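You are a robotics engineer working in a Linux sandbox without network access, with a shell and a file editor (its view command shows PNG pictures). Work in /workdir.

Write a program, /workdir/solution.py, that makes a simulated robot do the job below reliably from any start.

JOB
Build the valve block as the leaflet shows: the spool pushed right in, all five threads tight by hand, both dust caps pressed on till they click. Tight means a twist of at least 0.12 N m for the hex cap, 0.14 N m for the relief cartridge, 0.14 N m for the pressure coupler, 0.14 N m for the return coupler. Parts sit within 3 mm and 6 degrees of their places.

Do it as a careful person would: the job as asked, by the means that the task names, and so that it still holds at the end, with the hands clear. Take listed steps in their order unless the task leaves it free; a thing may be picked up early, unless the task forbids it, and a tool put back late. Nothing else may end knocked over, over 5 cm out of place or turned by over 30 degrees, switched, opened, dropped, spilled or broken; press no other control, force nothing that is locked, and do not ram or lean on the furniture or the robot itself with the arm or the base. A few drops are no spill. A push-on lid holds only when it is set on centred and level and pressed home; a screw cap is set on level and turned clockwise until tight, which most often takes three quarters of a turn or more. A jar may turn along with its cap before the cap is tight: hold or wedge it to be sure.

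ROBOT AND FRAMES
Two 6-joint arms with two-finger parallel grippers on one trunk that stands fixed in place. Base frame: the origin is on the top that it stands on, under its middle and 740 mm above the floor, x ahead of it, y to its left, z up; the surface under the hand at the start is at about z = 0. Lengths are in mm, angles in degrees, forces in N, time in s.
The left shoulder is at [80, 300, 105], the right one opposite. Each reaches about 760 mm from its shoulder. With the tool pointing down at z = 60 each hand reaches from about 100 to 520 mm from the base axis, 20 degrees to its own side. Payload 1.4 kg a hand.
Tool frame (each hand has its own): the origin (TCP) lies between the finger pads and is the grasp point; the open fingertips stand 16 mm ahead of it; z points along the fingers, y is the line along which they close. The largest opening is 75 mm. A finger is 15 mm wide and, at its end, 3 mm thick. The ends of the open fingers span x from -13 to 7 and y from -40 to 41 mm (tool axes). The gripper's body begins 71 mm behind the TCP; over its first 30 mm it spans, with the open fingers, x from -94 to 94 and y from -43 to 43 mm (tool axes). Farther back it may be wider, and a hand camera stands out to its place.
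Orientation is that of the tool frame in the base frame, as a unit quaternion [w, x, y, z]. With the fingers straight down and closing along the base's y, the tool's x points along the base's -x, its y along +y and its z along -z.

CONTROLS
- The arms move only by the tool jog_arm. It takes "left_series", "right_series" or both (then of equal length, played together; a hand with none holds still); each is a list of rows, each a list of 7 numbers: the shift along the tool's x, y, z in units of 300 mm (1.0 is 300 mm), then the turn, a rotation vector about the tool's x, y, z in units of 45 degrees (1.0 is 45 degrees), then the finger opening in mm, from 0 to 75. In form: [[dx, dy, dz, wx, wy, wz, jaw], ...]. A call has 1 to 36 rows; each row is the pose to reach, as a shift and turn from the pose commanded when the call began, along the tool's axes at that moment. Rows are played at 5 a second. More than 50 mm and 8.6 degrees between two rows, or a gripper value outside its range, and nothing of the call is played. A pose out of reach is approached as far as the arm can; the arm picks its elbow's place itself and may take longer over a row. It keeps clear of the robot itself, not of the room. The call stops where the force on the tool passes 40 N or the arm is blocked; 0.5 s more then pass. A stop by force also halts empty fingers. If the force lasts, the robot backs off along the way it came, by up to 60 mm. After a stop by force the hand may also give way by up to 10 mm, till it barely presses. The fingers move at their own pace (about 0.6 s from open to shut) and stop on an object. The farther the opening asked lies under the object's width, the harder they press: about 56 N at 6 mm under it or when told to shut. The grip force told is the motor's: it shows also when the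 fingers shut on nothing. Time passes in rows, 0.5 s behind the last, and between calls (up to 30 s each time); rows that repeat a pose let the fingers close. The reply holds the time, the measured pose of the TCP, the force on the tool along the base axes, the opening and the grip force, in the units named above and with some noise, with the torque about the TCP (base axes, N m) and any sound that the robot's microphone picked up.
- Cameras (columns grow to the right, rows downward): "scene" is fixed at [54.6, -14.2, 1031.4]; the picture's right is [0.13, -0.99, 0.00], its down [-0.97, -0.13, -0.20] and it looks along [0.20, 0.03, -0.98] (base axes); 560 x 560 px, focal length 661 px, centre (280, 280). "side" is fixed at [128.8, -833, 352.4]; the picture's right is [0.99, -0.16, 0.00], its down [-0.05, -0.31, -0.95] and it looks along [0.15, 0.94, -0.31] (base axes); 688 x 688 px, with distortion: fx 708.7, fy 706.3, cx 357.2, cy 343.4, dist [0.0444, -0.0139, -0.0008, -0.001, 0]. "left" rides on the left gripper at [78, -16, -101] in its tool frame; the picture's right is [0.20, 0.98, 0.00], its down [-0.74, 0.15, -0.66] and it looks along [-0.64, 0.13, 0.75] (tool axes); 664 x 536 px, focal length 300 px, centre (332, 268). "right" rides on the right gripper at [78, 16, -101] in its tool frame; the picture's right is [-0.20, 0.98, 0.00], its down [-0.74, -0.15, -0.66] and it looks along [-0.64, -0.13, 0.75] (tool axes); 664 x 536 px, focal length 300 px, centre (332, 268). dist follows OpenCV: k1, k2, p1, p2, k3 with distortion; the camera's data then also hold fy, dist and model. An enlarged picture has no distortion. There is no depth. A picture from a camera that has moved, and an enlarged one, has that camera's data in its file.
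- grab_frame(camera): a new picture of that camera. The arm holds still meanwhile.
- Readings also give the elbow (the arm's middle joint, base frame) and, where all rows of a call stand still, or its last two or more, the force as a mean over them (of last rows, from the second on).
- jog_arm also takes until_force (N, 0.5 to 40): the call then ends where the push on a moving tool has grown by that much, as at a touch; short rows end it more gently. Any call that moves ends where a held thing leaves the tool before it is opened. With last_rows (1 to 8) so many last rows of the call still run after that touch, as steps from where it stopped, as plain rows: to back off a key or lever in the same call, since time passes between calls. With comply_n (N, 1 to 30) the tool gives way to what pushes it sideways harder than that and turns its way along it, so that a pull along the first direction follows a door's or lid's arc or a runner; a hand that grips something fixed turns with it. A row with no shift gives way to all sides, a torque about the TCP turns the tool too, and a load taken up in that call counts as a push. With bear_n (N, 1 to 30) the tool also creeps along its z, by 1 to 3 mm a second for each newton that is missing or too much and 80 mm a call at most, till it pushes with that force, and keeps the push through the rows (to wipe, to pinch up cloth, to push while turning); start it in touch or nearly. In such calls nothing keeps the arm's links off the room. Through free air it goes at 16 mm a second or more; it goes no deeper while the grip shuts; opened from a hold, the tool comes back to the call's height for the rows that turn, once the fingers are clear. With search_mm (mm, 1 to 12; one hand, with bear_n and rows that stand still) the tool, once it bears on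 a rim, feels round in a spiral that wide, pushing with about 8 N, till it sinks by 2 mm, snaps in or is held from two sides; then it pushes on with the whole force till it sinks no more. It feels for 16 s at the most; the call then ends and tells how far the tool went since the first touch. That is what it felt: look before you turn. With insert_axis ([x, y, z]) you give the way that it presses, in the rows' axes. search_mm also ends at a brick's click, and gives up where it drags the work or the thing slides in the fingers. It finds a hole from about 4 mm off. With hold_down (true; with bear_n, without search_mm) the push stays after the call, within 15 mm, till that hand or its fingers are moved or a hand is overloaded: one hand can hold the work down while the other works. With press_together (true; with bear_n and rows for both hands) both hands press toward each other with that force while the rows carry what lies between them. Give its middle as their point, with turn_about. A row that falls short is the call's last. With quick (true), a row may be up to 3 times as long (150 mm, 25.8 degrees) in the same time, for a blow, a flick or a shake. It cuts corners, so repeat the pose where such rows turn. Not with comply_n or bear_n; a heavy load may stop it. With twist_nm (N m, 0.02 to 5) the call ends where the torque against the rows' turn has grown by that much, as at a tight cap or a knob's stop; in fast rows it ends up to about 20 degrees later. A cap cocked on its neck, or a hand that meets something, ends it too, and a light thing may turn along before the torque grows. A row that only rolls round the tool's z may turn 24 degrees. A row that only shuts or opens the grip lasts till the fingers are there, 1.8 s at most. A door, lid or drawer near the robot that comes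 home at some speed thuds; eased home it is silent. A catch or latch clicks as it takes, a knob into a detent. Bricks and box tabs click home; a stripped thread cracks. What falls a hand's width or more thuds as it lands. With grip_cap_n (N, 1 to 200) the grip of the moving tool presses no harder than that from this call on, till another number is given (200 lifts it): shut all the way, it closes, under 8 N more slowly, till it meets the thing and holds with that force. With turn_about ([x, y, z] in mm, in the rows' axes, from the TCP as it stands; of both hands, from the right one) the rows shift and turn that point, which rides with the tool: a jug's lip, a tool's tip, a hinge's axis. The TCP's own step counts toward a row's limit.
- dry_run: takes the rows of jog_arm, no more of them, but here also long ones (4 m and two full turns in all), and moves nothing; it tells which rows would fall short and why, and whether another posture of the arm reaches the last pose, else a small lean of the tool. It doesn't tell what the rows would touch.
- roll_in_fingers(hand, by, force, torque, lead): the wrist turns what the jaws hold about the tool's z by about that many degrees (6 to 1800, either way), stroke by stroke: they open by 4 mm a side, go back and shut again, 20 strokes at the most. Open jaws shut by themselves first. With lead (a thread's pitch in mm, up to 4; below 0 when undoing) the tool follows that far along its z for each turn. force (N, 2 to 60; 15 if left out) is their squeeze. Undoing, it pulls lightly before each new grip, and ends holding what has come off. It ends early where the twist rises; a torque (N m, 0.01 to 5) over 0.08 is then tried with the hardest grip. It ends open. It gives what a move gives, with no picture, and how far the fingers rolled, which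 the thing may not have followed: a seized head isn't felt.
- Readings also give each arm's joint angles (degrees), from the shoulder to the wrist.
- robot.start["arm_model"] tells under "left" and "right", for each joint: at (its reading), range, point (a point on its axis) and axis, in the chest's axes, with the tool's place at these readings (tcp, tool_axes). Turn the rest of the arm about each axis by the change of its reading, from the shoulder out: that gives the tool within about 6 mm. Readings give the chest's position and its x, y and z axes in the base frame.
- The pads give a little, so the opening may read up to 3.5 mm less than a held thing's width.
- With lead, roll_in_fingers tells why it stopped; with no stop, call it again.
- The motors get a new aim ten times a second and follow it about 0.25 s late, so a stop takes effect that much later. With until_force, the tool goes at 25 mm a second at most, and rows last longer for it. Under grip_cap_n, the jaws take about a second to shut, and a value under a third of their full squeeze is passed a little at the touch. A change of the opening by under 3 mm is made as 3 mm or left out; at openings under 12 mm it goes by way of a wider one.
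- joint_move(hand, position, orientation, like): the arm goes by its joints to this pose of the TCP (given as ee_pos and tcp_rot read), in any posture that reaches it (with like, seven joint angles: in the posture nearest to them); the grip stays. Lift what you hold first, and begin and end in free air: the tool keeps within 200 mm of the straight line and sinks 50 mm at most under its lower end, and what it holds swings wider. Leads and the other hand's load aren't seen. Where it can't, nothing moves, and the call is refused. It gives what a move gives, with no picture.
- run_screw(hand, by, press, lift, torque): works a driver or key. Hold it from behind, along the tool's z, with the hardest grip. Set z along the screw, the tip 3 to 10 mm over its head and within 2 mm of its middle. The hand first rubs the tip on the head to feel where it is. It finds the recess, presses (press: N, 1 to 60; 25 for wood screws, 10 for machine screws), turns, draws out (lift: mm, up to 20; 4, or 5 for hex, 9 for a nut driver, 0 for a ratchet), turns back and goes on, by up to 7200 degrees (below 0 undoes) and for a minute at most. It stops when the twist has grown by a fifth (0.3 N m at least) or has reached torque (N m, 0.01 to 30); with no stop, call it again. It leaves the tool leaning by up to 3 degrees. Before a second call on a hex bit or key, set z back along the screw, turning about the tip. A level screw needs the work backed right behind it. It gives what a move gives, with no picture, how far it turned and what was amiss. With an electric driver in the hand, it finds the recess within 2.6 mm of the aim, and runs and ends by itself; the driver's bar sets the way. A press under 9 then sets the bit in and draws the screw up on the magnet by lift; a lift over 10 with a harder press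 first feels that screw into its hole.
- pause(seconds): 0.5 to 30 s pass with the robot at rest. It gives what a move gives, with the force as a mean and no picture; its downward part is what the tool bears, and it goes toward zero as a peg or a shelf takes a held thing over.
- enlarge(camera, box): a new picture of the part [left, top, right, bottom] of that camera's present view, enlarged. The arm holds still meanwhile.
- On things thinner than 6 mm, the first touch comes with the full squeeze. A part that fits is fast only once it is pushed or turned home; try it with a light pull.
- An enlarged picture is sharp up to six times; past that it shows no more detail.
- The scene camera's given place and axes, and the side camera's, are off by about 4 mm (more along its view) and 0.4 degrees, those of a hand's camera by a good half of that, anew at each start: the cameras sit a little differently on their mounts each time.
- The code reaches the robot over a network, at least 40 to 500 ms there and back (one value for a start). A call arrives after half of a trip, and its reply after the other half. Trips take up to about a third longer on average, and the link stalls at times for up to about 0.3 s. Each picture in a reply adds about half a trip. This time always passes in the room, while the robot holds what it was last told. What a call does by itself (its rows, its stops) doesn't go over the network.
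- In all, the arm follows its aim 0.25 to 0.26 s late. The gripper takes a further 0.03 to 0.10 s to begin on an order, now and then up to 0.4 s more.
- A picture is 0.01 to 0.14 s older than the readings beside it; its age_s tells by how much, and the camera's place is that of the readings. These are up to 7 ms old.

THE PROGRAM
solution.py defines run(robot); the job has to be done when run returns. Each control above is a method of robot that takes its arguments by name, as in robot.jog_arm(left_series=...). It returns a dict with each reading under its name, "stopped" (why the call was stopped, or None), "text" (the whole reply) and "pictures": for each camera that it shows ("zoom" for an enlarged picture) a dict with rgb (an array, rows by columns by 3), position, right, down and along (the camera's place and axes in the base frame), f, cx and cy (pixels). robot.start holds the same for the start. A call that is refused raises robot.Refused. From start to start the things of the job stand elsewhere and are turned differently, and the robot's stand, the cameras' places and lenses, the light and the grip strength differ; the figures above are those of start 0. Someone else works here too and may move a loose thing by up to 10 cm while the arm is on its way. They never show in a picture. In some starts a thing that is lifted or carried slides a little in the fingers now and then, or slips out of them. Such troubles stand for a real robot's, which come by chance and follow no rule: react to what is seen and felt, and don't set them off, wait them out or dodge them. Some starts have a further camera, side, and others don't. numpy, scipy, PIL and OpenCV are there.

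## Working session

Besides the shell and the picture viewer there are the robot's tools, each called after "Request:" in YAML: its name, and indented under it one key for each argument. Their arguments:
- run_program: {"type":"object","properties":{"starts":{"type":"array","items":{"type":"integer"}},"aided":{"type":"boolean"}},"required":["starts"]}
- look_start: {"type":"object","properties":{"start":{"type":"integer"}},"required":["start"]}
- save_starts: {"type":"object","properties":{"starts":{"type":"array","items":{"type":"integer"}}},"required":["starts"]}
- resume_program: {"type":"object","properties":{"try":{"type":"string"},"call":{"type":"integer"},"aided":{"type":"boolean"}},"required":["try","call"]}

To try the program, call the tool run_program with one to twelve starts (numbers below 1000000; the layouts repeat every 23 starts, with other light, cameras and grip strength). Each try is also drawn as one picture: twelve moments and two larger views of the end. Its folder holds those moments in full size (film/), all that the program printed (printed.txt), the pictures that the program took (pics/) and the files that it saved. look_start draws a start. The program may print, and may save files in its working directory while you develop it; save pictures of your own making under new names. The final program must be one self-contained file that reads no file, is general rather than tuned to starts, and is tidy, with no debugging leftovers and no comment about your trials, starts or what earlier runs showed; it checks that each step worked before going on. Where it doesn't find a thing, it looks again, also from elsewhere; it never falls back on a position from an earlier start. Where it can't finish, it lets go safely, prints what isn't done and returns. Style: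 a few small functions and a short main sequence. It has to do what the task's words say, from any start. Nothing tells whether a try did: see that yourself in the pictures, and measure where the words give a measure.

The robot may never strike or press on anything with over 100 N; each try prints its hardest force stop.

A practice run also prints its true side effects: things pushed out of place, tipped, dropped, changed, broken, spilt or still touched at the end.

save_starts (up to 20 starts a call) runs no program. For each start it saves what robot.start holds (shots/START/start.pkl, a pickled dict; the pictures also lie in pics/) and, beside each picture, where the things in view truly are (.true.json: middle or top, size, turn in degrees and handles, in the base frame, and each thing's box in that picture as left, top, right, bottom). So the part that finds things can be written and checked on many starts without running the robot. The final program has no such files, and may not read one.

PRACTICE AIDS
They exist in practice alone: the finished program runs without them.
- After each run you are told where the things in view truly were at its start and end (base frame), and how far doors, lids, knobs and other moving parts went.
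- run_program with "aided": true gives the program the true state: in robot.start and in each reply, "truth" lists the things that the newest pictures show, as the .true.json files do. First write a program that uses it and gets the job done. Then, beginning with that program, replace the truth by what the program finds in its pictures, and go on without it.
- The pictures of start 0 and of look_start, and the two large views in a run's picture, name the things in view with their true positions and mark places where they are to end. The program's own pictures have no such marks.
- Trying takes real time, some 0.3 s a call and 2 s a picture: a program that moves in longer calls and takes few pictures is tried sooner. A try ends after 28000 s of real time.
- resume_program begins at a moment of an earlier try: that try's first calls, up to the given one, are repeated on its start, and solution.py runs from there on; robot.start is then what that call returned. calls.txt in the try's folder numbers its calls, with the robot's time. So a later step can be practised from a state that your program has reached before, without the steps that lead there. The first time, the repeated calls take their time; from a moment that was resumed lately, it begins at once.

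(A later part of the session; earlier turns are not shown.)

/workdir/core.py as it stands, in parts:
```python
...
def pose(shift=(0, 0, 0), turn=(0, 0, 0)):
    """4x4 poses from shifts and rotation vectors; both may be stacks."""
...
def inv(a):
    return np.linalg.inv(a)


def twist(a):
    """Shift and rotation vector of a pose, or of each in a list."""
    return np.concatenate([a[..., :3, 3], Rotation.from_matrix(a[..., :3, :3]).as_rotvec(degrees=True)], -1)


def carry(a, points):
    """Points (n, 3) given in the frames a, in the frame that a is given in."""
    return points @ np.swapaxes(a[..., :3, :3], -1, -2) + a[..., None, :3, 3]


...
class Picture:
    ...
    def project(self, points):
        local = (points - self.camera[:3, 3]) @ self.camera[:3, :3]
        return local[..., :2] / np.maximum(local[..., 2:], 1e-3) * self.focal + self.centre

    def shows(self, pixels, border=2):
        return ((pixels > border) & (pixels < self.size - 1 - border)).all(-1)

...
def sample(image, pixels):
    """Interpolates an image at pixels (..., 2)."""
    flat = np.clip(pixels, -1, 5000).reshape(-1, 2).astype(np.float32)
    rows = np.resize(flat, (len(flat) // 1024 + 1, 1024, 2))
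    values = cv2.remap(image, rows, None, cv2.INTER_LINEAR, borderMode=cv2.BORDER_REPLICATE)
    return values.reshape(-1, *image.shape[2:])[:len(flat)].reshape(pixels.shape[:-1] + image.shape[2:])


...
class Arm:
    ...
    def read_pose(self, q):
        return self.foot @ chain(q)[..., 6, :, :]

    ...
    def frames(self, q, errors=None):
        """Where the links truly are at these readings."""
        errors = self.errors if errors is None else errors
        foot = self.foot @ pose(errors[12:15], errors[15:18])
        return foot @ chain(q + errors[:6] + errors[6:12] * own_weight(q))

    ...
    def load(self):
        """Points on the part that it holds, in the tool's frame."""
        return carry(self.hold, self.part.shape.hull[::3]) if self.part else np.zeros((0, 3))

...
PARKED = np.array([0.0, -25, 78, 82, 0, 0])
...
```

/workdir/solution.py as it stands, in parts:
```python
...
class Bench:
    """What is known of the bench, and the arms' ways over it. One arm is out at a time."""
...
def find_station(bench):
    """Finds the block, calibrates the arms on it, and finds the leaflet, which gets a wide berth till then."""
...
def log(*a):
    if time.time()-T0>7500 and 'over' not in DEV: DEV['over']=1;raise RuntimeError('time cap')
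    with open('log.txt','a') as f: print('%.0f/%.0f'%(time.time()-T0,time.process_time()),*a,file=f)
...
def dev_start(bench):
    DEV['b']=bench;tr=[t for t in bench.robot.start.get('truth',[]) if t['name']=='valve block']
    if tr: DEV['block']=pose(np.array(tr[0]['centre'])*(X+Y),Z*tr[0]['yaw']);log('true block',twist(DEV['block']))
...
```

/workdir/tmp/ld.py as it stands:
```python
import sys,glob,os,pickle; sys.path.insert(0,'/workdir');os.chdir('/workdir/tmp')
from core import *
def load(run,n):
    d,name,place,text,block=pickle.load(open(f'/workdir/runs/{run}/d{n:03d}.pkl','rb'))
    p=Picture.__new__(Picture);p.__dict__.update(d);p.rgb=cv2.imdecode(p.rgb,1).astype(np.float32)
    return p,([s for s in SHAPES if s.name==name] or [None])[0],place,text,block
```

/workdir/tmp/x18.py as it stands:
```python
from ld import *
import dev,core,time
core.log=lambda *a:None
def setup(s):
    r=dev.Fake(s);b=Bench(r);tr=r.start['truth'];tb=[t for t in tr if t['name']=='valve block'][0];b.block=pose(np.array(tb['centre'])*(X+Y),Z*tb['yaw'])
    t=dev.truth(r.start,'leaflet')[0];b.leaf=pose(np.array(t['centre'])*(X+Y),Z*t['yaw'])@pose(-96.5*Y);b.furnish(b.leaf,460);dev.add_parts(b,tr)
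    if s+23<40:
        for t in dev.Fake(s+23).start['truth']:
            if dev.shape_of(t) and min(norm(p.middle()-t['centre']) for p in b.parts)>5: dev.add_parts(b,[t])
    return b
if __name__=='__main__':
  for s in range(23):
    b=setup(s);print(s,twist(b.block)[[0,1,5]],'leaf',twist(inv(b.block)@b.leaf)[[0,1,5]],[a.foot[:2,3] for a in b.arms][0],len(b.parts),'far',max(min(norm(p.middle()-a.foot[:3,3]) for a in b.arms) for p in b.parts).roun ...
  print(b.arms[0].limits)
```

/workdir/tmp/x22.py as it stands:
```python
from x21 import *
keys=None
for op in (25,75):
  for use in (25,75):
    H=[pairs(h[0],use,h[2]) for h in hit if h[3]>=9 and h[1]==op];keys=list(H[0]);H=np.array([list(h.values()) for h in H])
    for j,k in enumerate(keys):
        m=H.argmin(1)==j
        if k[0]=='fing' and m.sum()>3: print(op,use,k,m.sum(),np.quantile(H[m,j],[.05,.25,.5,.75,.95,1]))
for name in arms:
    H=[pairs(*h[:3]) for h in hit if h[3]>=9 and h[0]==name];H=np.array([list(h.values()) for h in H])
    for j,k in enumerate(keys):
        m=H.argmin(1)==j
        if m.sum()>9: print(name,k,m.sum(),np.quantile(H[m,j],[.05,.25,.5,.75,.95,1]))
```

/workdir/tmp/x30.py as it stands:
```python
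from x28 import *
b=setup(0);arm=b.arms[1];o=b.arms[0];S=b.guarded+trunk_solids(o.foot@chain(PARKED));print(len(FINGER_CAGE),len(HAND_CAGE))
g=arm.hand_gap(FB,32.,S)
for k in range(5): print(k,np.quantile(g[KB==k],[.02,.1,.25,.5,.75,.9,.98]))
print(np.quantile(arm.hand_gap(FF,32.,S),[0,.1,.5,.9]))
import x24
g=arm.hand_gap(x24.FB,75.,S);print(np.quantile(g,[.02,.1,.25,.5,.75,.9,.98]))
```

```bash
cd /workdir && tmp/L 023_start141 200 | awk '/== blue/{p=1} p' | sed -n '14,200p' | cut -c1-150
```

```text
4933/287 #192 block 0.98
4933/287 register 0.98 [0.5 -0.5 0.4]
4936/287 slid? 0.52 0.54
4936/287 #193 hand 0.52
4936/287 in hand 0.52 [0.1 0.3 0.3] 1.0 24.6
4936/287 set_in -7.9 0.7
4944/287 settle [0.9 1.7 0.9 1.1 0.7]
4944/287 lower -4.0 [0.6 0.2 4.3 0.1 -0.]
4945/287 settle [1.5 0.3]
4945/287 lower -1.0 [-0.3 0. 1.2 0.1 0.]
4946/287 settle [1.3 0.4]
4946/287 lower 2.0 [-0.3 0.1 -1.3 0.1 -0.]
4951/287 settle [1.5 0.8 0.8 0.6]
4951/287 lower 5.0 [0.5 0.4 -5. 0.3 -0.1]
4955/287 feed F 0 stride 2 sway 0 [0.5 0.5 -6.4 0.2 -0.1] [-0.2, -1.5, 0.5]
4958/287 feed F 0 stride 2.1 sway 0 [0.8 0.7 -7.3 0.2 -0.2] [-1.0, -0.6, 1.4]
4966/287 feed F 2 stride 1.5 sway 1.5 [0.9 -0.4 -10. -0.3 -0.1] [-0.8, 0.2, 2.3]
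4971/287 feed F 2 stride 1.5 sway 0 [-0.2 0.8 -10.3 0.3 -0.2] [0.3, -1.5, 3.9]
4976/287 feed F 4 stride 1.5 sway 0 [0.4 -0.4 -11.5 0.2 0.] [-0.4, 1.4, 7.2]
4980/287 feed F 6 stride 1.5 sway 0 [0.4 -0.6 -11.9 0.1 0.1] [-3.3, 2.0, 7.9]
4985/287 feed F 8 stride 1.5 sway 0 [0.4 -1. -12.3 0. 0.1] [-1.2, 2.0, 9.8]
4989/287 feed F 12 stride 1.5 sway 0 [0.5 -1.4 -12.7 -0.1 -0.] [-3.8, 1.9, 13.9]
4994/287 feed F 16 stride 1.5 sway 0 [0.2 -1.8 -13.6 -0.3 0.1] [-2.7, -1.0, 19.0]
4998/287 feed F 20 stride 1.5 sway 0 [-1.6 -2.8 -16.1 -0.6 0.5] [-1.9, 0.5, 21.8]
5003/288 #194 block 0.97
5003/288 register 0.97 [-0.1 -0.3 0.2]
5007/288 slid? 0.52 0.55
5007/288 #195 hand 0.52
5007/288 in hand 0.52 [1.5 -0.4 -1.5] 0.2 24.6
5007/288 set_in 8.0 1.0
5014/288 feed F 0 stride 2 sway 0 [0.7 1.2 -7.7 0.6 -0.] [-1.5, -1.3, 3.6]
5024/288 feed F 2 stride 1.5 sway 1.5 [0.8 0.1 -7.9 0.1 0.] [-0.8, 1.4, 2.5]
5035/288 feed F 4 stride 1.5 sway 1.5 [1. -0.4 -8.6 -0.1 -0.] [-0.5, -0.2, 4.6]
5046/288 feed F 6 stride 1.5 sway 1.5 [0.9 -0.4 -9.2 -0.1 -0.] [-0.3, 1.3, 6.9]
5050/288 feed F 8 stride 1.5 sway 0 [0.7 -0.5 -9.5 0.1 -0.5] [-1.5, 0.0, 10.3]
5054/288 feed F 12 stride 1.5 sway 0 [0.5 -0.8 -10.4 -0.2 0.1] [-2.0, 0.3, 15.5]
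5058/288 feed F 16 stride 1.5 sway 0 [0.2 -1.3 -11.3 -0.3 -0.1] [-2.3, -0.2, 18.4]
5062/288 feed F 20 stride 1.5 sway 0 [-0.6 -2.1 -13.1 -0.6 0.3] [-2.4, 1.0, 21.3]
5066/288 feed F 24 stride 1.5 sway 0 [-1.8 -2.7 -17.9 -0.9 0.8] [-1.0, -0.4, 26.0]
5072/289 #196 block 0.95
5072/289 register 0.95 [-1. -0.9 0.2]
5076/289 #197 hand 0.55
5076/289 in hand 0.55 [0.9 -0.1 -0.9] 0.1 24.6
5076/289 set_in 6.7 1.7
5082/289 feed F 0 stride 2 sway 0 [1. 0.6 -6. 0.9 -0.] [-1.2, -0.7, 4.1]
5091/289 feed F 1 stride 1.5 sway 2 [1.4 0.1 -5.7 0.2 -0.2] [-0.1, -3.1, 2.6]
5100/289 feed F 2 stride 1.5 sway 4 [1.4 -0.2 -5.9 0.2 -0.3] [-0.1, -1.6, 2.4]
5108/289 feed F 3 stride 1.5 sway 5 [1.4 -0.2 -6.4 0.1 -0.2] [-0.6, -3.8, 3.6]
5115/289 feed F 5 stride 1.5 sway 1.5 [1.7 -0.7 -7. -0.1 -0.2] [-0.4, -0.7, 5.4]
5124/289 feed F 7 stride 1.5 sway 1.5 [1.7 -0.9 -7.6 -0.1 -0.3] [-1.6, 0.4, 6.4]
5134/289 feed F 9 stride 1.5 sway 1.5 [1.4 -1. -8.4 -0.2 -0.2] [-1.0, 1.3, 9.2]
5143/289 feed F 13 stride 1.5 sway 1.5 [1. -1.1 -9. -0.3 -0.] [-1.1, 0.4, 14.5]
5147/289 feed F 17 stride 1.5 sway 0 [0.4 -1.6 -10.1 -0.3 -0.1] [-3.4, -0.1, 19.1]
5150/289 feed F 21 stride 1.5 sway 0 [-0.9 -2.6 -13. -0.7 0.4] [-2.4, -0.2, 23.8]
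5154/289 feed F 25 stride 1.5 sway 0 [-1.2 -3. -16.8 -1. 0.8] [-2.5, 0.1, 26.1]
5159/289 #198 block 0.99
5159/289 register 0.99 [0. -0.1 -0.]
5162/290 #199 hand 0.61
5162/290 in hand 0.61 [-0.6 -0.8 0.2] 0.3 24.6
5162/290 set_in 6.9 1.5
5168/290 feed F 0 stride 2 sway 0 [0.8 -0. -6.6 0.5 -0.1] [-2.5, -0.4, 3.3]
5179/290 feed F 2 stride 1.5 sway 1.5 [1.3 -0.7 -6.8 0.2 -0.2] [-0.9, 1.9, 2.8]
5189/290 feed F 4 stride 1.5 sway 1.5 [1.3 -1.2 -7.4 -0.1 -0.3] [-0.9, -1.5, 5.5]
5199/290 feed F 6 stride 1.5 sway 1.5 [0.9 -1.3 -8.4 -0.3 0.3] [-1.5, 1.7, 5.3]
5204/290 feed F 6 stride 1.5 sway 0 [0.9 -1.2 -8.4 -0.1 -0.1] [-1.6, -2.5, 9.7]
5212/290 feed F 8 stride 1.5 sway 1.5 [0.9 -1.1 -9. -0.1 -0.2] [-1.7, 0.0, 7.5]
5215/290 feed F 12 stride 1.5 sway 0 [0.4 -1.3 -9.7 -0.2 0.2] [-2.6, -0.9, 15.2]
5219/290 feed F 16 stride 1.5 sway 0 [0.1 -1.5 -10.4 -0.2 0.] [-2.6, -0.7, 19.1]
5224/290 feed F 20 stride 1.5 sway 0 [-1.3 -2.6 -12.3 -0.5 0.3] [-3.6, 1.2, 21.9]
5229/290 feed F 24 stride 1.5 sway 0 [-2.1 -3.2 -17. -0.9 1.] [-2.6, -0.8, 24.3]
5235/290 #200 block 0.97
5235/290 register 0.97 [-0. -0. -0.2]
5238/290 #201 hand 0.62
5238/290 in hand 0.62 [0.5 -0.1 -0.6] 0.2 24.6
5238/290 set_in 6.4 1.6
5245/290 feed F 0 stride 2 sway 0 [0.7 -0. -5.9 0.2 0.] [-1.0, -2.0, 3.8]
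5254/290 feed F 1 stride 1.5 sway 2 [0.6 -0.1 -5.8 0.2 -0.1] [-1.1, -1.0, 1.9]
5263/290 feed F 2 stride 1.5 sway 4 [0.6 -0.1 -6.2 0.2 -0.2] [-0.2, -0.4, 3.1]
5272/290 feed F 4 stride 1.5 sway 1.5 [1.3 -1.2 -7. -0.3 -0.3] [-1.6, 3.7, 2.6]
5279/290 feed F 6 stride 1.5 sway 1.5 [1.1 -1.1 -7.8 -0.3 -0.1] [-2.7, -1.0, 6.6]
5288/290 feed F 8 stride 1.5 sway 1.5 [0.8 -1.2 -8.2 -0.2 -0.2] [-1.7, -0.5, 8.8]
5294/290 feed F 12 stride 1.5 sway 1.5 [0.4 -1.3 -8.8 -0.3 0.1] [-2.5, 0.5, 11.3]
5302/290 feed F 16 stride 1.5 sway 1.5 [0.6 -1.8 -9.5 -0.5 -0.] [-2.4, -0.6, 16.6]
5305/290 feed F 20 stride 1.5 sway 0 [-1. -2.5 -11.7 -0.6 0.] [-1.8, -0.6, 21.4]
5310/290 feed F 24 stride 1.5 sway 0 [-1.8 -3.3 -16.5 -1. 0.6] [-2.7, -1.7, 25.6]
5317/291 #202 block 0.99
5317/291 register 0.99 [-0.2 0.1 0.]
5321/291 #203 hand 0.59
5321/291 in hand 0.59 [-0.2 -0.1 0.1] 0.3 24.6
5321/291 set_in 6.7 1.4
5339/292 #204 block 0.84
5339/292 register 0.84 [0.2 -0.1 0.1]
5342/292 #205 port 0.52
5344/292 look_in [0.52, 0.51] [7.6 0.4 0.3] [([30, 29, 106], 0)]
5345/293 play 25.596474949475787 25.8 [5. 4.3 3.8 3.4]
5361/293 #206 pre 0.52
5361/293 pre 0.52 [0.4 -0.7 -0.]
5364/293 settle [1.4 0.9]
5367/293 grip 24.6 25.596474949475787
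5369/293 #207 block 0.80
5369/293 register 0.8 [-0.2 -0.1 -0.3]
5373/294 slid? 0.45 0.36
5373/294 #208 hand 0.45
5373/294 in hand 0.45 [1.8 -0.8 1.2] 1.2 24.6
5373/294 set_in 7.8 0.9
5379/294 feed F 0 stride 2 sway 0 [0.3 -0.6 -8.3 -0.1 0.1] [2.0, 2.3, 2.1]
5387/294 feed F 2 stride 1.5 sway 1.5 [0.8 -0.1 -8.8 0.1 -0.] [-2.2, -2.3, 1.0]
5396/294 feed F 4 stride 1.5 sway 1.5 [0.7 -0.1 -9.2 0.2 0.2] [-3.4, -2.7, 2.8]
5401/294 feed F 6 stride 1.5 sway 0 [0.6 -0.5 -10. -0.1 -0.1] [-0.2, 1.3, 9.3]
5405/294 stop: None ['heard: snap']
5405/294 feed F 8 stride 1.5 sway 0 [0.5 -0.7 -11.1 -0.1 0.1] [-0.4, -0.8, 8.5]
5409/294 #209 block 0.73
5409/294 register 0.73 [-0.4 0.1 0.8]
5412/295 slid? 0.41 0.41
5412/295 #210 hand 0.41
5412/295 in hand 0.41 [-0.1 -0.2 0.3] 1.1 24.6
5412/295 set_in 9.5 0.5
5426/295 #211 block 0.92
5426/295 register 0.92 [-1.2 -0.3 0.8]
5429/296 #212 port 0.52
5431/296 look_in [0.52, 0.49] [9.1 0.6 1.1] [([30, 29, 105], 0)]
5436/296 end
```

```bash
cd /workdir/tmp && (timeout 250 python3 x22.py | head -20; timeout 200 python3 x30.py) 2>&1 | cut -c1-150; cd /workdir; cat build.py; cat >> solution.py <<'E'

def run(robot):
    b=Bench(robot);dev_start(b);find_station(b)
    pickle.dump(dict(errors=[a.errors for a in b.arms],block=b.block,station=b.station,feet=[a.foot for a in b.arms],start=robot.start),open('cal.pkl','wb'))
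    for a in b.arms: log(a.name,a.errors)
E
```

```text
Traceback (most recent call last):
  File "/workdir/tmp/x22.py", line 5, in <module>
    H=[pairs(h[0],use,h[2]) for h in hit if h[3]>=9 and h[1]==op];keys=list(H[0]);H=np.array([list(h.values()) for h in H])
       ~~~~~^^^^^^^^^^^^^^^
  File "/workdir/tmp/x21.py", line 20, in pairs
    out[g,'upper']=(norm(p[:,None]-balls[30:35])-r[:,None]-radii[30:35]).min();out[g,'base']=(norm(p[:,None]-balls[35:])-r[:,None]-radii[35:]).min()
                                                                                             ~~~~~~~~~~~~~~~~~~~~~~~~~~~~~~~~~~~~~~~~~~~~~~~~~~~~~^^
ValueError: zero-size array to reduction operation minimum which has no identity
52 132
0 [-7.36 -4.12 -1.98  0.25  2.61  4.6   8.46]
1 [-8.04 -5.04 -2.69 -0.24  2.48  4.9   7.16]
2 [-6.76 -3.99 -2.23 -0.01  2.37  4.81  8.09]
3 [-9.83 -6.5  -2.9   0.64  4.07  9.63 26.37]
4 [-13.91  -8.12  -4.06  -0.83   2.64   6.16  23.4 ]
[-21.09  -8.01  -0.02  13.45]
[-9.27 -4.72 -1.78  1.41  4.53  7.75 15.8 ]
import sys,glob
parts=sorted(glob.glob('/workdir/src/*.py'))
dev=''.join(open(p).read() for p in parts)
open('/workdir/core.py','w').write(dev)
final=''.join(l for p in parts if 'z_dev' not in p for l in open(p) if not l.rstrip().endswith('#dbg'))
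open('/workdir/final.py','w').write(final)
if len(sys.argv)>1: open('/workdir/solution.py','w').write(final if sys.argv[1]=='final' else dev)
```

Request:
run_program:
  starts: [128,136,135,127,131,151,159,158]
  aided: true

```text
start 128: the program ran to its end; ended at 99 s after 69 calls; force stops 0; side effects: none; picture: runs/024_start128/film.png
truly, at the start (base frame, mm): poppet middle [339.0, 133.0, 9.0], turned 144.0 degrees; poppet spring middle [355.0, 411.0, 8.0], turned 99.0 degrees; poppet middle [172.0, 15.0, 9.0], turned -168.0 degrees; poppet spring middle [423.0, 109.0, 8.0], turned 107.0 degrees; control spool middle [225.0, -218.0, 23.0], turned 180.0 degrees; hex cap middle [395.0, 217.0, 10.0], turned 30.0 degrees; hex cap middle [406.0, 160.0, 10.0], turned -148.0 degrees; relief cartridge middle [276.0, -217.0, 13.0], turned 160.0 degrees; pressure coupler middle [404.0, -149.0, 12.0], turned -1.0 degrees; return coupler middle [413.0, -67.0, 14.0], turned -8.0 degrees; dust cap middle [141.0, 283.0, 9.0], turned -2.0 degrees; dust cap middle [461.0, 221.0, 11.0], turned -122.0 degrees; valve block middle [275.0, 30.0, 34.0], turned -90.0 degrees; leaflet middle [582.0, -40.0, 133.0], turned -96.0 degrees; seal box middle [703.0, 445.0, 30.0], turned -100.0 degrees; carton middle [695.0, -480.0, 55.0], turned -89.0 degrees
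truly, at the end (base frame, mm): poppet middle [339.0, 133.0, 9.0], turned 144.0 degrees; poppet spring middle [355.0, 411.0, 8.0], turned 99.0 degrees; poppet middle [172.0, 15.0, 9.0], turned -168.0 degrees; poppet spring middle [423.0, 109.0, 8.0], turned 107.0 degrees; control spool middle [225.0, -218.0, 23.0], turned 180.0 degrees; hex cap middle [395.0, 217.0, 10.0], turned 30.0 degrees; hex cap middle [406.0, 160.0, 10.0], turned -148.0 degrees; relief cartridge middle [276.0, -217.0, 13.0], turned 160.0 degrees; pressure coupler middle [404.0, -149.0, 12.0], turned -1.0 degrees; return coupler middle [413.0, -67.0, 14.0], turned -8.0 degrees; dust cap middle [141.0, 283.0, 9.0], turned -2.0 degrees; dust cap middle [461.0, 221.0, 11.0], turned -122.0 degrees; valve block middle [275.0, 30.0, 34.0], turned -90.0 degrees; leaflet middle [582.0, -40.0, 133.0], turned -96.0 degrees

start 136: the program ran to its end; ended at 98 s after 66 calls; force stops 0; side effects: none; picture: runs/024_start136/film.png
truly, at the start (base frame, mm): poppet middle [318.0, 135.0, 9.0], turned 96.0 degrees; poppet spring middle [279.0, 255.0, 8.0], turned -109.0 degrees; poppet middle [235.0, 98.0, 9.0], turned -171.0 degrees; poppet spring middle [300.0, -106.0, 10.0], turned 149.0 degrees; control spool middle [175.0, -268.0, 23.0], turned 180.0 degrees; hex cap middle [390.0, 225.0, 10.0], turned -2.0 degrees; hex cap middle [336.0, 60.0, 10.0], turned 58.0 degrees; relief cartridge middle [177.0, 90.0, 13.0], turned 132.0 degrees; pressure coupler middle [347.0, -9.0, 12.0], turned 98.0 degrees; return coupler middle [57.0, -136.0, 14.0], turned 44.0 degrees; dust cap middle [41.0, 178.0, 9.0], turned -59.0 degrees; dust cap middle [132.0, 351.0, 11.0],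 turned 157.0 degrees; leaflet middle [530.0, -76.0, 133.0], turned -96.0 degrees; seal box middle [653.0, 395.0, 30.0], turned -100.0 degrees; valve block middle [225.0, -20.0, 34.0], turned -90.0 degrees; carton middle [645.0, -530.0, 55.0], turned -89.0 degrees
truly, at the end (base frame, mm): poppet middle [318.0, 135.0, 9.0], turned 96.0 degrees; poppet spring middle [279.0, 255.0, 8.0], turned -109.0 degrees; poppet middle [235.0, 98.0, 9.0], turned -171.0 degrees; poppet spring middle [300.0, -106.0, 10.0], turned 149.0 degrees; control spool middle [175.0, -268.0, 23.0], turned 180.0 degrees; hex cap middle [390.0, 225.0, 10.0], turned -2.0 degrees; hex cap middle [336.0, 60.0, 10.0], turned 58.0 degrees; relief cartridge middle [177.0, 90.0, 13.0], turned 132.0 degrees; pressure coupler middle [347.0, -9.0, 12.0], turned 98.0 degrees; return coupler middle [57.0, -136.0, 14.0], turned 44.0 degrees; dust cap middle [41.0, 178.0, 9.0], turned -59.0 degrees; dust cap middle [132.0, 351.0, 11.0], turned 157.0 degrees; valve block middle [225.0, -20.0, 34.0], turned -90.0 degrees; leaflet middle [530.0, -76.0, 133.0], turned -96.0 degrees

start 135: the program ran to its end; ended at 106 s after 66 calls; force stops 0; side effects: none; picture: runs/024_start135/film.png
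truly, at the start (base frame, mm): poppet middle [166.0, 503.0, 9.0], turned 133.0 degrees; poppet spring middle [192.0, 157.0, 7.0], turned -100.0 degrees; poppet middle [237.0, 248.0, 7.0], turned 2.0 degrees; poppet spring middle [390.0, 118.0, 8.0], turned -150.0 degrees; control spool middle [225.0, -118.0, 23.0], turned 180.0 degrees; hex cap middle [404.0, 279.0, 10.0], turned -102.0 degrees; hex cap middle [421.0, 200.0, 10.0], turned 156.0 degrees; relief cartridge middle [394.0, 25.0, 13.0], turned 64.0 degrees; pressure coupler middle [268.0, -89.0, 12.0], turned -95.0 degrees; return coupler middle [65.0, -105.0, 14.0], turned 51.0 degrees; dust cap middle [142.0, 292.0, 9.0], turned -18.0 degrees; dust cap middle [258.0, 405.0, 12.0], turned 75.0 degrees; valve block middle [275.0, 130.0, 34.0], turned -90.0 degrees; leaflet middle [583.0, 158.0, 133.0], turned -86.0 degrees; carton middle [695.0, -380.0, 55.0], turned -89.0 degrees; seal box middle [703.0, 545.0, 30.0], turned -100.0 degrees
truly, at the end (base frame, mm): poppet middle [166.0, 503.0, 9.0], turned 133.0 degrees; poppet spring middle [192.0, 157.0, 7.0], turned -100.0 degrees; poppet middle [237.0, 248.0, 7.0], turned 2.0 degrees; poppet spring middle [390.0, 118.0, 8.0], turned -150.0 degrees; control spool middle [225.0, -118.0, 23.0], turned 180.0 degrees; hex cap middle [404.0, 279.0, 10.0], turned -102.0 degrees; hex cap middle [421.0, 200.0, 10.0], turned 156.0 degrees; relief cartridge middle [394.0, 25.0, 13.0], turned 64.0 degrees; pressure coupler middle [268.0, -89.0, 12.0], turned -95.0 degrees; return coupler middle [65.0, -105.0, 14.0], turned 51.0 degrees; dust cap middle [142.0, 292.0, 9.0], turned -18.0 degrees; dust cap middle [258.0, 405.0, 12.0], turned 75.0 degrees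; valve block middle [275.0, 130.0, 34.0], turned -90.0 degrees; leaflet middle [583.0, 158.0, 133.0], turned -86.0 degrees

start 127: the program ran to its end; ended at 141 s after 71 calls; force stops 0; side effects: none; picture: runs/024_start127/film.png
truly, at the start (base frame, mm): poppet middle [335.0, 387.0, 9.0], turned 172.0 degrees; poppet spring middle [314.0, 430.0, 8.0], turned -158.0 degrees; poppet middle [172.0, 253.0, 9.0], turned -41.0 degrees; poppet spring middle [337.0, 308.0, 8.0], turned 114.0 degrees; control spool middle [225.0, -218.0, 23.0], turned 180.0 degrees; hex cap middle [411.0, 166.0, 10.0], turned 103.0 degrees; hex cap middle [428.0, 112.0, 10.0], turned -52.0 degrees; relief cartridge middle [80.0, -122.0, 13.0], turned 22.0 degrees; pressure coupler middle [79.0, -37.0, 12.0], turned -7.0 degrees; return coupler middle [136.0, -4.0, 14.0], turned 171.0 degrees; dust cap middle [147.0, 420.0, 9.0], turned 98.0 degrees; dust cap middle [385.0, 320.0, 11.0], turned -125.0 degrees; valve block middle [275.0, 30.0, 34.0], turned -90.0 degrees; leaflet middle [573.0, 19.0, 133.0], turned -89.0 degrees; seal box middle [703.0, 445.0, 30.0], turned -100.0 degrees; carton middle [695.0, -480.0, 55.0], turned -89.0 degrees
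truly, at the end (base frame, mm): poppet middle [335.0, 387.0, 9.0], turned 172.0 degrees; poppet spring middle [314.0, 430.0, 8.0], turned -158.0 degrees; poppet middle [172.0, 253.0, 9.0], turned -41.0 degrees; poppet spring middle [337.0, 308.0, 8.0], turned 114.0 degrees; control spool middle [225.0, -218.0, 23.0], turned 180.0 degrees; hex cap middle [411.0, 166.0, 10.0], turned 103.0 degrees; hex cap middle [428.0, 112.0, 10.0], turned -52.0 degrees; relief cartridge middle [80.0, -122.0, 13.0], turned 22.0 degrees; pressure coupler middle [79.0, -37.0, 12.0], turned -7.0 degrees; return coupler middle [136.0, -4.0, 14.0], turned 171.0 degrees; dust cap middle [147.0, 420.0, 9.0], turned 98.0 degrees; dust cap middle [385.0, 320.0, 11.0], turned -125.0 degrees; valve block middle [275.0, 30.0, 34.0], turned -90.0 degrees; leaflet middle [573.0, 19.0, 133.0], turned -89.0 degrees

start 131: the program ran to its end; ended at 116 s after 81 calls; force stops 0; side effects: none; picture: runs/024_start131/film.png
truly, at the start (base frame, mm): poppet middle [360.0, 236.0, 9.0], turned 105.0 degrees; poppet spring middle [328.0, 370.0, 8.0], turned -51.0 degrees; poppet middle [206.0, 29.0, 9.0], turned 54.0 degrees; poppet spring middle [78.0, 483.0, 8.0], turned 166.0 degrees; control spool middle [175.0, -68.0, 23.0], turned 180.0 degrees; hex cap middle [344.0, 328.0, 10.0], turned -44.0 degrees; hex cap middle [317.0, 479.0, 10.0], turned 98.0 degrees; relief cartridge middle [70.0, 81.0, 13.0], turned 9.0 degrees; pressure coupler middle [421.0, -18.0, 12.0], turned -154.0 degrees; return coupler middle [369.0, 129.0, 14.0], turned -11.0 degrees; dust cap middle [16.0, 443.0, 9.0], turned 172.0 degrees; dust cap middle [230.0, 612.0, 11.0], turned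 -88.0 degrees; leaflet middle [525.0, 239.0, 133.0], turned -94.0 degrees; valve block middle [225.0, 180.0, 34.0], turned -90.0 degrees; carton middle [645.0, -330.0, 55.0], turned -89.0 degrees; seal box middle [653.0, 595.0, 30.0], turned -100.0 degrees
truly, at the end (base frame, mm): poppet middle [360.0, 236.0, 9.0], turned 105.0 degrees; poppet spring middle [328.0, 370.0, 8.0], turned -51.0 degrees; poppet middle [206.0, 29.0, 9.0], turned 54.0 degrees; poppet spring middle [78.0, 483.0, 8.0], turned 166.0 degrees; control spool middle [175.0, -68.0, 23.0], turned 180.0 degrees; hex cap middle [344.0, 328.0, 10.0], turned -44.0 degrees; hex cap middle [317.0, 479.0, 10.0], turned 98.0 degrees; relief cartridge middle [70.0, 81.0, 13.0], turned 9.0 degrees; pressure coupler middle [421.0, -18.0, 12.0], turned -154.0 degrees; return coupler middle [369.0, 129.0, 14.0], turned -11.0 degrees; dust cap middle [16.0, 443.0, 9.0], turned 172.0 degrees; dust cap middle [230.0, 612.0, 11.0], turned -88.0 degrees; valve block middle [225.0, 180.0, 34.0], turned -90.0 degrees; leaflet middle [525.0, 239.0, 133.0], turned -94.0 degrees

start 151: the program ran to its end; ended at 95 s after 64 calls; force stops 0; side effects: none; picture: runs/024_start151/film.png
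truly, at the start (base frame, mm): poppet middle [339.0, 133.0, 9.0], turned 144.0 degrees; poppet spring middle [355.0, 411.0, 8.0], turned 99.0 degrees; poppet middle [172.0, 15.0, 9.0], turned -168.0 degrees; poppet spring middle [423.0, 109.0, 8.0], turned 107.0 degrees; control spool middle [225.0, -218.0, 23.0], turned 180.0 degrees; hex cap middle [395.0, 217.0, 10.0], turned 30.0 degrees; hex cap middle [406.0, 160.0, 10.0], turned -148.0 degrees; relief cartridge middle [276.0, -217.0, 13.0], turned 160.0 degrees; pressure coupler middle [404.0, -149.0, 12.0], turned -1.0 degrees; return coupler middle [413.0, -67.0, 14.0], turned -8.0 degrees; dust cap middle [141.0, 283.0, 9.0], turned -2.0 degrees; dust cap middle [461.0, 221.0, 11.0], turned -122.0 degrees; valve block middle [275.0, 30.0, 34.0], turned -90.0 degrees; leaflet middle [582.0, -40.0, 133.0], turned -96.0 degrees; carton middle [695.0, -480.0, 55.0], turned -89.0 degrees; seal box middle [695.0, 580.0, 30.0], turned -94.0 degrees
truly, at the end (base frame, mm): poppet middle [339.0, 133.0, 9.0], turned 144.0 degrees; poppet spring middle [355.0, 411.0, 8.0], turned 99.0 degrees; poppet middle [172.0, 15.0, 9.0], turned -168.0 degrees; poppet spring middle [423.0, 109.0, 8.0], turned 107.0 degrees; control spool middle [225.0, -218.0, 23.0], turned 180.0 degrees; hex cap middle [395.0, 217.0, 10.0], turned 30.0 degrees; hex cap middle [406.0, 160.0, 10.0], turned -148.0 degrees; relief cartridge middle [276.0, -217.0, 13.0], turned 160.0 degrees; pressure coupler middle [404.0, -149.0, 12.0], turned -1.0 degrees; return coupler middle [413.0, -67.0, 14.0], turned -8.0 degrees; dust cap middle [141.0, 283.0, 9.0], turned -2.0 degrees; dust cap middle [461.0, 221.0, 11.0], turned -122.0 degrees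; valve block middle [275.0, 30.0, 34.0], turned -90.0 degrees; leaflet middle [582.0, -40.0, 133.0], turned -96.0 degrees

start 159: the program ran to its end; ended at 122 s after 66 calls; force stops 0; side effects: none; picture: runs/024_start159/film.png
truly, at the start (base frame, mm): poppet middle [318.0, 135.0, 9.0], turned 96.0 degrees; poppet spring middle [279.0, 255.0, 8.0], turned -109.0 degrees; poppet middle [235.0, 98.0, 9.0], turned -171.0 degrees; poppet spring middle [300.0, -106.0, 10.0], turned 149.0 degrees; control spool middle [175.0, -268.0, 23.0], turned 180.0 degrees; hex cap middle [390.0, 225.0, 10.0], turned -2.0 degrees; hex cap middle [336.0, 60.0, 10.0], turned 58.0 degrees; relief cartridge middle [177.0, 90.0, 13.0], turned 132.0 degrees; pressure coupler middle [347.0, -9.0, 12.0], turned 98.0 degrees; return coupler middle [57.0, -136.0, 14.0], turned 44.0 degrees; dust cap middle [41.0, 178.0, 9.0], turned -59.0 degrees; dust cap middle [132.0, 351.0, 11.0], turned 157.0 degrees; leaflet middle [530.0, -76.0, 133.0], turned -96.0 degrees; seal box middle [653.0, 395.0, 30.0], turned -100.0 degrees; valve block middle [225.0, -20.0, 34.0], turned -90.0 degrees; carton middle [645.0, -530.0, 55.0], turned -89.0 degrees
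truly, at the end (base frame, mm): poppet middle [318.0, 135.0, 9.0], turned 96.0 degrees; poppet spring middle [279.0, 255.0, 8.0], turned -109.0 degrees; poppet middle [235.0, 98.0, 9.0], turned -171.0 degrees; poppet spring middle [300.0, -106.0, 10.0], turned 149.0 degrees; control spool middle [175.0, -268.0, 23.0], turned 180.0 degrees; hex cap middle [390.0, 225.0, 10.0], turned -2.0 degrees; hex cap middle [336.0, 60.0, 10.0], turned 58.0 degrees; relief cartridge middle [177.0, 90.0, 13.0], turned 132.0 degrees; pressure coupler middle [347.0, -9.0, 12.0], turned 98.0 degrees; return coupler middle [57.0, -136.0, 14.0], turned 44.0 degrees; dust cap middle [41.0, 178.0, 9.0], turned -59.0 degrees; dust cap middle [132.0, 351.0, 11.0], turned 157.0 degrees; valve block middle [225.0, -20.0, 34.0], turned -90.0 degrees; leaflet middle [530.0, -76.0, 133.0], turned -96.0 degrees

start 158: the program ran to its end; ended at 106 s after 66 calls; force stops 0; side effects: none; picture: runs/024_start158/film.png
truly, at the start (base frame, mm): poppet middle [166.0, 503.0, 9.0], turned 133.0 degrees; poppet spring middle [192.0, 157.0, 7.0], turned -100.0 degrees; poppet middle [237.0, 248.0, 7.0], turned 2.0 degrees; poppet spring middle [390.0, 118.0, 8.0], turned -150.0 degrees; control spool middle [225.0, -118.0, 23.0], turned 180.0 degrees; hex cap middle [404.0, 279.0, 10.0], turned -102.0 degrees; hex cap middle [421.0, 200.0, 10.0], turned 156.0 degrees; relief cartridge middle [394.0, 25.0, 13.0], turned 64.0 degrees; pressure coupler middle [268.0, -89.0, 12.0], turned -95.0 degrees; return coupler middle [65.0, -105.0, 14.0], turned 51.0 degrees; dust cap middle [142.0, 292.0, 9.0], turned -18.0 degrees; dust cap middle [258.0, 405.0, 12.0],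 turned 75.0 degrees; valve block middle [275.0, 130.0, 34.0], turned -90.0 degrees; leaflet middle [583.0, 158.0, 133.0], turned -86.0 degrees; carton middle [695.0, -380.0, 55.0], turned -89.0 degrees; seal box middle [703.0, 545.0, 30.0], turned -100.0 degrees
truly, at the end (base frame, mm): poppet middle [166.0, 503.0, 9.0], turned 133.0 degrees; poppet spring middle [192.0, 157.0, 7.0], turned -100.0 degrees; poppet middle [237.0, 248.0, 7.0], turned 2.0 degrees; poppet spring middle [390.0, 118.0, 8.0], turned -150.0 degrees; control spool middle [225.0, -118.0, 23.0], turned 180.0 degrees; hex cap middle [404.0, 279.0, 10.0], turned -102.0 degrees; hex cap middle [421.0, 200.0, 10.0], turned 156.0 degrees; relief cartridge middle [394.0, 25.0, 13.0], turned 64.0 degrees; pressure coupler middle [268.0, -89.0, 12.0], turned -95.0 degrees; return coupler middle [65.0, -105.0, 14.0], turned 51.0 degrees; dust cap middle [142.0, 292.0, 9.0], turned -18.0 degrees; dust cap middle [258.0, 405.0, 12.0], turned 75.0 degrees; valve block middle [275.0, 130.0, 34.0], turned -90.0 degrees; leaflet middle [583.0, 158.0, 133.0], turned -86.0 degrees
```

```bash
cd /workdir && python3 build.py dev; cat > tmp/x34.py <<'E'
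from x18 import *
import glob
np.set_printoptions(precision=2,suppress=True,linewidth=220)
for f in sorted(glob.glob('/workdir/runs/024_*/cal.pkl')):
    d=pickle.load(open(f,'rb'));t=[t for t in d['start']['truth'] if t['name']=='valve block'][0]
    print(f[-11:-8],'block off',d['block'][:2,3]-t['centre'][:2],twist(d['block'])[5],d['feet'][0][:2,3])
    for e in d['errors']: print('   ',e[:6],e[7:11],e[12:15],e[15:17])
E
cd tmp && python3 x34.py
```

```text
127 block off [ -0.61 -22.8 ] -89.92822533423202 [ 60. 300.]
    [ 0.14  0.66  0.84  2.37 -0.78  0.34] [0.05 0.06 0.29 0.67] [ 15.12 -26.89  -1.16] [-0.29 -1.31]
    [ 0.03 -0.05  0.59  1.42 -1.12  2.84] [ 0.08  0.14 -0.03  0.86] [ 12.24 -27.94  -0.33] [-0.1  -1.43]
128 block off [ 2.67 -5.85] -89.80189226763828 [ 60. 300.]
    [0.16 1.11 0.29 4.77 0.88 0.66] [0.04 0.09 0.02 0.82] [24.78 -2.01 -2.07] [-0.1  -1.15]
    [ 0.07  0.3  -0.75 -2.29 -0.53  0.52] [0.04 0.08 0.12 0.73] [-4.61 -6.49 -1.12] [ 0.09 -0.82]
131 block off [ -2.55 -12.98] -90.2554987704373 [ 60. 300.]
    [-0.19  0.56 -0.23 -0.4  -0.16  1.72] [0.07 0.12 0.25 0.47] [  0.73 -13.34  -0.14] [-0.   -1.15]
    [ 0.5   0.98 -0.69  4.64  1.75 -3.74] [0.02 0.07 0.18 0.76] [16.93 -9.62 -8.02] [-0.27 -1.41]
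135 block off [ 8.38 -1.21] -89.99117228376862 [ 60. 300.]
    [ 0.35  1.3  -0.19  2.72  2.13 -2.16] [0.06 0.13 0.14 0.88] [25.03  3.69 -1.73] [ 0.   -1.88]
    [-0.04  0.68 -1.22 -3.14 -0.66  1.84] [0.04 0.13 0.17 0.85] [-4.74 -4.47  0.46] [ 0.16 -0.82]
136 block off [ -6.98 -10.26] -89.46980299285102 [ 60. 300.]
    [ 0.59  0.14 -1.2  -0.64  1.38 -6.22] [0.05 0.14 0.16 0.7 ] [-13.45  -4.63  -3.29] [ 0.25 -0.99]
    [ 0.88 -0.29  0.63  0.23  1.6   0.09] [0.06 0.02 0.07 0.53] [-0.69 -8.51 -0.57] [ 0.22 -0.5 ]
151 block off [5.1  2.02] -89.82493092123622 [ 60. 300.]
    [0.06 0.69 0.11 5.   0.78 0.61] [0.05 0.05 0.2  0.7 ] [27.73  5.99 -4.31] [ 0.24 -1.14]
    [-0.18  0.28 -0.84 -2.42 -0.52  0.33] [0.05 0.1  0.21 0.62] [-4.73  2.13 -0.63] [ 0.31 -0.65]
158 block off [10.8   1.77] -90.01250037063441 [ 60. 300.]
    [ 0.35  1.45 -0.25  2.73  2.1  -2.02] [0.06 0.12 0.16 0.87] [27.22  6.81 -1.95] [-0.01 -1.94]
    [-0.03  0.64 -0.45 -3.71 -0.64  1.84] [0.03 0.06 0.32 0.66] [-2.67 -2.68  1.82] [ 0.05 -0.71]
159 block off [-7.64  1.32] -89.6980395800647 [ 60. 300.]
    [ 0.41  0.28 -0.78 -0.31  1.31 -6.16] [ 0.06 -0.    0.13  0.61] [-13.84   7.18  -4.97] [ 0.13 -0.9 ]
    [ 0.6   0.2  -0.23  0.55  1.63  0.09] [0.06 0.07 0.11 1.03] [-3.24  2.68 -0.28] [ 0.41 -0.56]
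```

```bash
cd /workdir && cat > tmp/x35.py <<'E'
from x18 import *
import glob
np.set_printoptions(precision=1,suppress=True,linewidth=220)
class R(dev.Fake):
    def __init__(s,start): s.start=start
def real(n):
    d=pickle.load(open(f'/workdir/runs/024_start{n}/cal.pkl','rb'));b=Bench(R(d['start']));b.block=d['block'];b.station=d['station']
    for a,e in zip(b.arms,d['errors']): a.errors=e
    t=[t for t in d['start']['truth'] if t['name']=='valve block'][0];b.true=pose(np.array(t['centre'])*(X+Y),Z*t['yaw'])
    s=setup(n%23);b.parts=s.parts
    for p in b.parts: p.place=b.block@inv(b.true)@p.place
    return b
if __name__=='__main__':
  for n in (127,128,131,135,136,151,158,159):
    b=real(n);print(n,'off',b.block[:2,3]-b.true[:2,3],(b.block@inv(b.true))[:2,3])
    for a in b.arms:
        o=[]
        for q in (a.q,np.array([-45*-a.side,20,85,70,0,0]),np.array([0,20,85,70,0,0]),PARKED): o.append(a.frames(q)[6,:3,3]-a.read_pose(q)[:3,3])
        print('    ',*o)
E
cd tmp && python3 x35.py
```

```text
127 off [ -0.6 -22.8] [ -0.6 -23.1]
     [ -1.9 -22.9  -1.4] [  4.2 -13.   -3.7] [ -2.8 -23.1  -2.8] [  0.2 -22.2 -11. ]
     [ -1.8 -22.3   0.4] [ -2.8 -32.5  -3.7] [ -2.5 -22.2  -0.9] [ -1.  -21.9  -5.2]
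128 off [ 2.7 -5.9] [ 2.8 -6.8]
     [-0.4 -2.8 -1.3] [ 5.1 14.2 -5.1] [-1.1 -3.  -3.6] [  5.1  -3.  -16.2]
     [ 4.4 -4.2 -0.9] [-0.3  2.5 -0.7] [ 4.5 -4.3  0.4] [-0.9 -4.8  7.9]
131 off [ -2.6 -13. ] [ -3.4 -12. ]
     [ -1.6 -12.6  -2.4] [ -1.3 -12.3  -4.2] [ -2.  -12.7  -2.3] [ -3.3 -12.2   0.3]
     [ -3.7 -14.3  -0.6] [  4.9 -25.8  -5.8] [ -4.2 -14.3  -2.5] [ -4.8 -14.4 -15.5]
135 off [ 8.4 -1.2] [ 8.4 -1.3]
     [ 7.9 -2.1 -0.4] [ 7.5  9.7 -5. ] [ 7.3 -2.2 -1.7] [ 8.9 -3.  -8.5]
     [ 8.6 -1.6 -1.2] [ 2.1  7.9 -0.4] [ 8.6 -1.7  0.4] [ 3.2 -2.3 11.4]
136 off [ -7.  -10.3] [ -7.2 -12.3]
     [-10.8 -10.4   0.3] [-15.8 -11.9  -2. ] [-10.9 -10.3   0.8] [-17.  -12.7   3.6]
     [-5.6 -8.5 -1.9] [ -5.1 -11.6  -2.1] [-6.  -8.3 -2.1] [ -5.8 -11.2  -2.7]
151 off [5.1 2. ] [5.2 1.2]
     [ 3.1  4.3 -0.2] [ 8.2 21.  -5.2] [ 2.4  4.1 -2.4] [  4.9   3.  -16.5]
     [ 5.2  2.2 -2.2] [ 1.4  9.8 -0.6] [ 5.1  2.2 -0.8] [0.  1.3 7.8]
158 off [10.8  1.8] [10.8  1.8]
     [10.5  1.3 -0.5] [10.1 12.7 -5.1] [ 9.9  1.2 -1.7] [11.3  0.4 -8.4]
     [11.9  0.4 -1.2] [ 5.  10.5 -0.6] [11.7  0.3  0.5] [ 7.   0.2 11.2]
159 off [-7.6  1.3] [-7.7  0.1]
     [-10.8   0.8  -1.5] [-16.3  -0.8  -3. ] [-10.6   0.9  -0.8] [-17.2  -0.6   1.9]
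     [-7.3  0.6 -1.4] [-5.9 -1.3 -0.8] [-7.7  0.8 -1.6] [-8.  -2.2 -1.5]
```

```bash
cd /workdir/tmp && cat > x36.py <<'E'
from x35 import *
ims=[]
for run,n in (('023_start128',184),('023_start128',183)):
    p,sh,pl,txt,block=load(run,n);b=real(128)
    ax=np.arange(-110,110,.33);c=np.array([100,290,8.]);T=block@inv(b.true)
    g=c+ax[None,:,None]*X-ax[:,None,None]*Y;g=carry(T,g.reshape(-1,3)).reshape(g.shape);px=p.project(g);im=(sample(p.rgb,px)*p.shows(px)[...,None]).astype(np.uint8)[:,:,::-1].copy()
    for x in range(0,220,20): u=int((x-100+110)/.33);cv2.line(im,(u,0),(u,30),(255,255,255));cv2.putText(im,str(x),(u,45),0,.45,(255,255,255))
    ims.append(im);print(carry(inv(T),p.camera[None,:3,3]))
cv2.imwrite('o.png',np.hstack(ims))
E
python3 x36.py
```

```text
[[354.6 158.3 329. ]]
[[354.6 158.3 329. ]]
```

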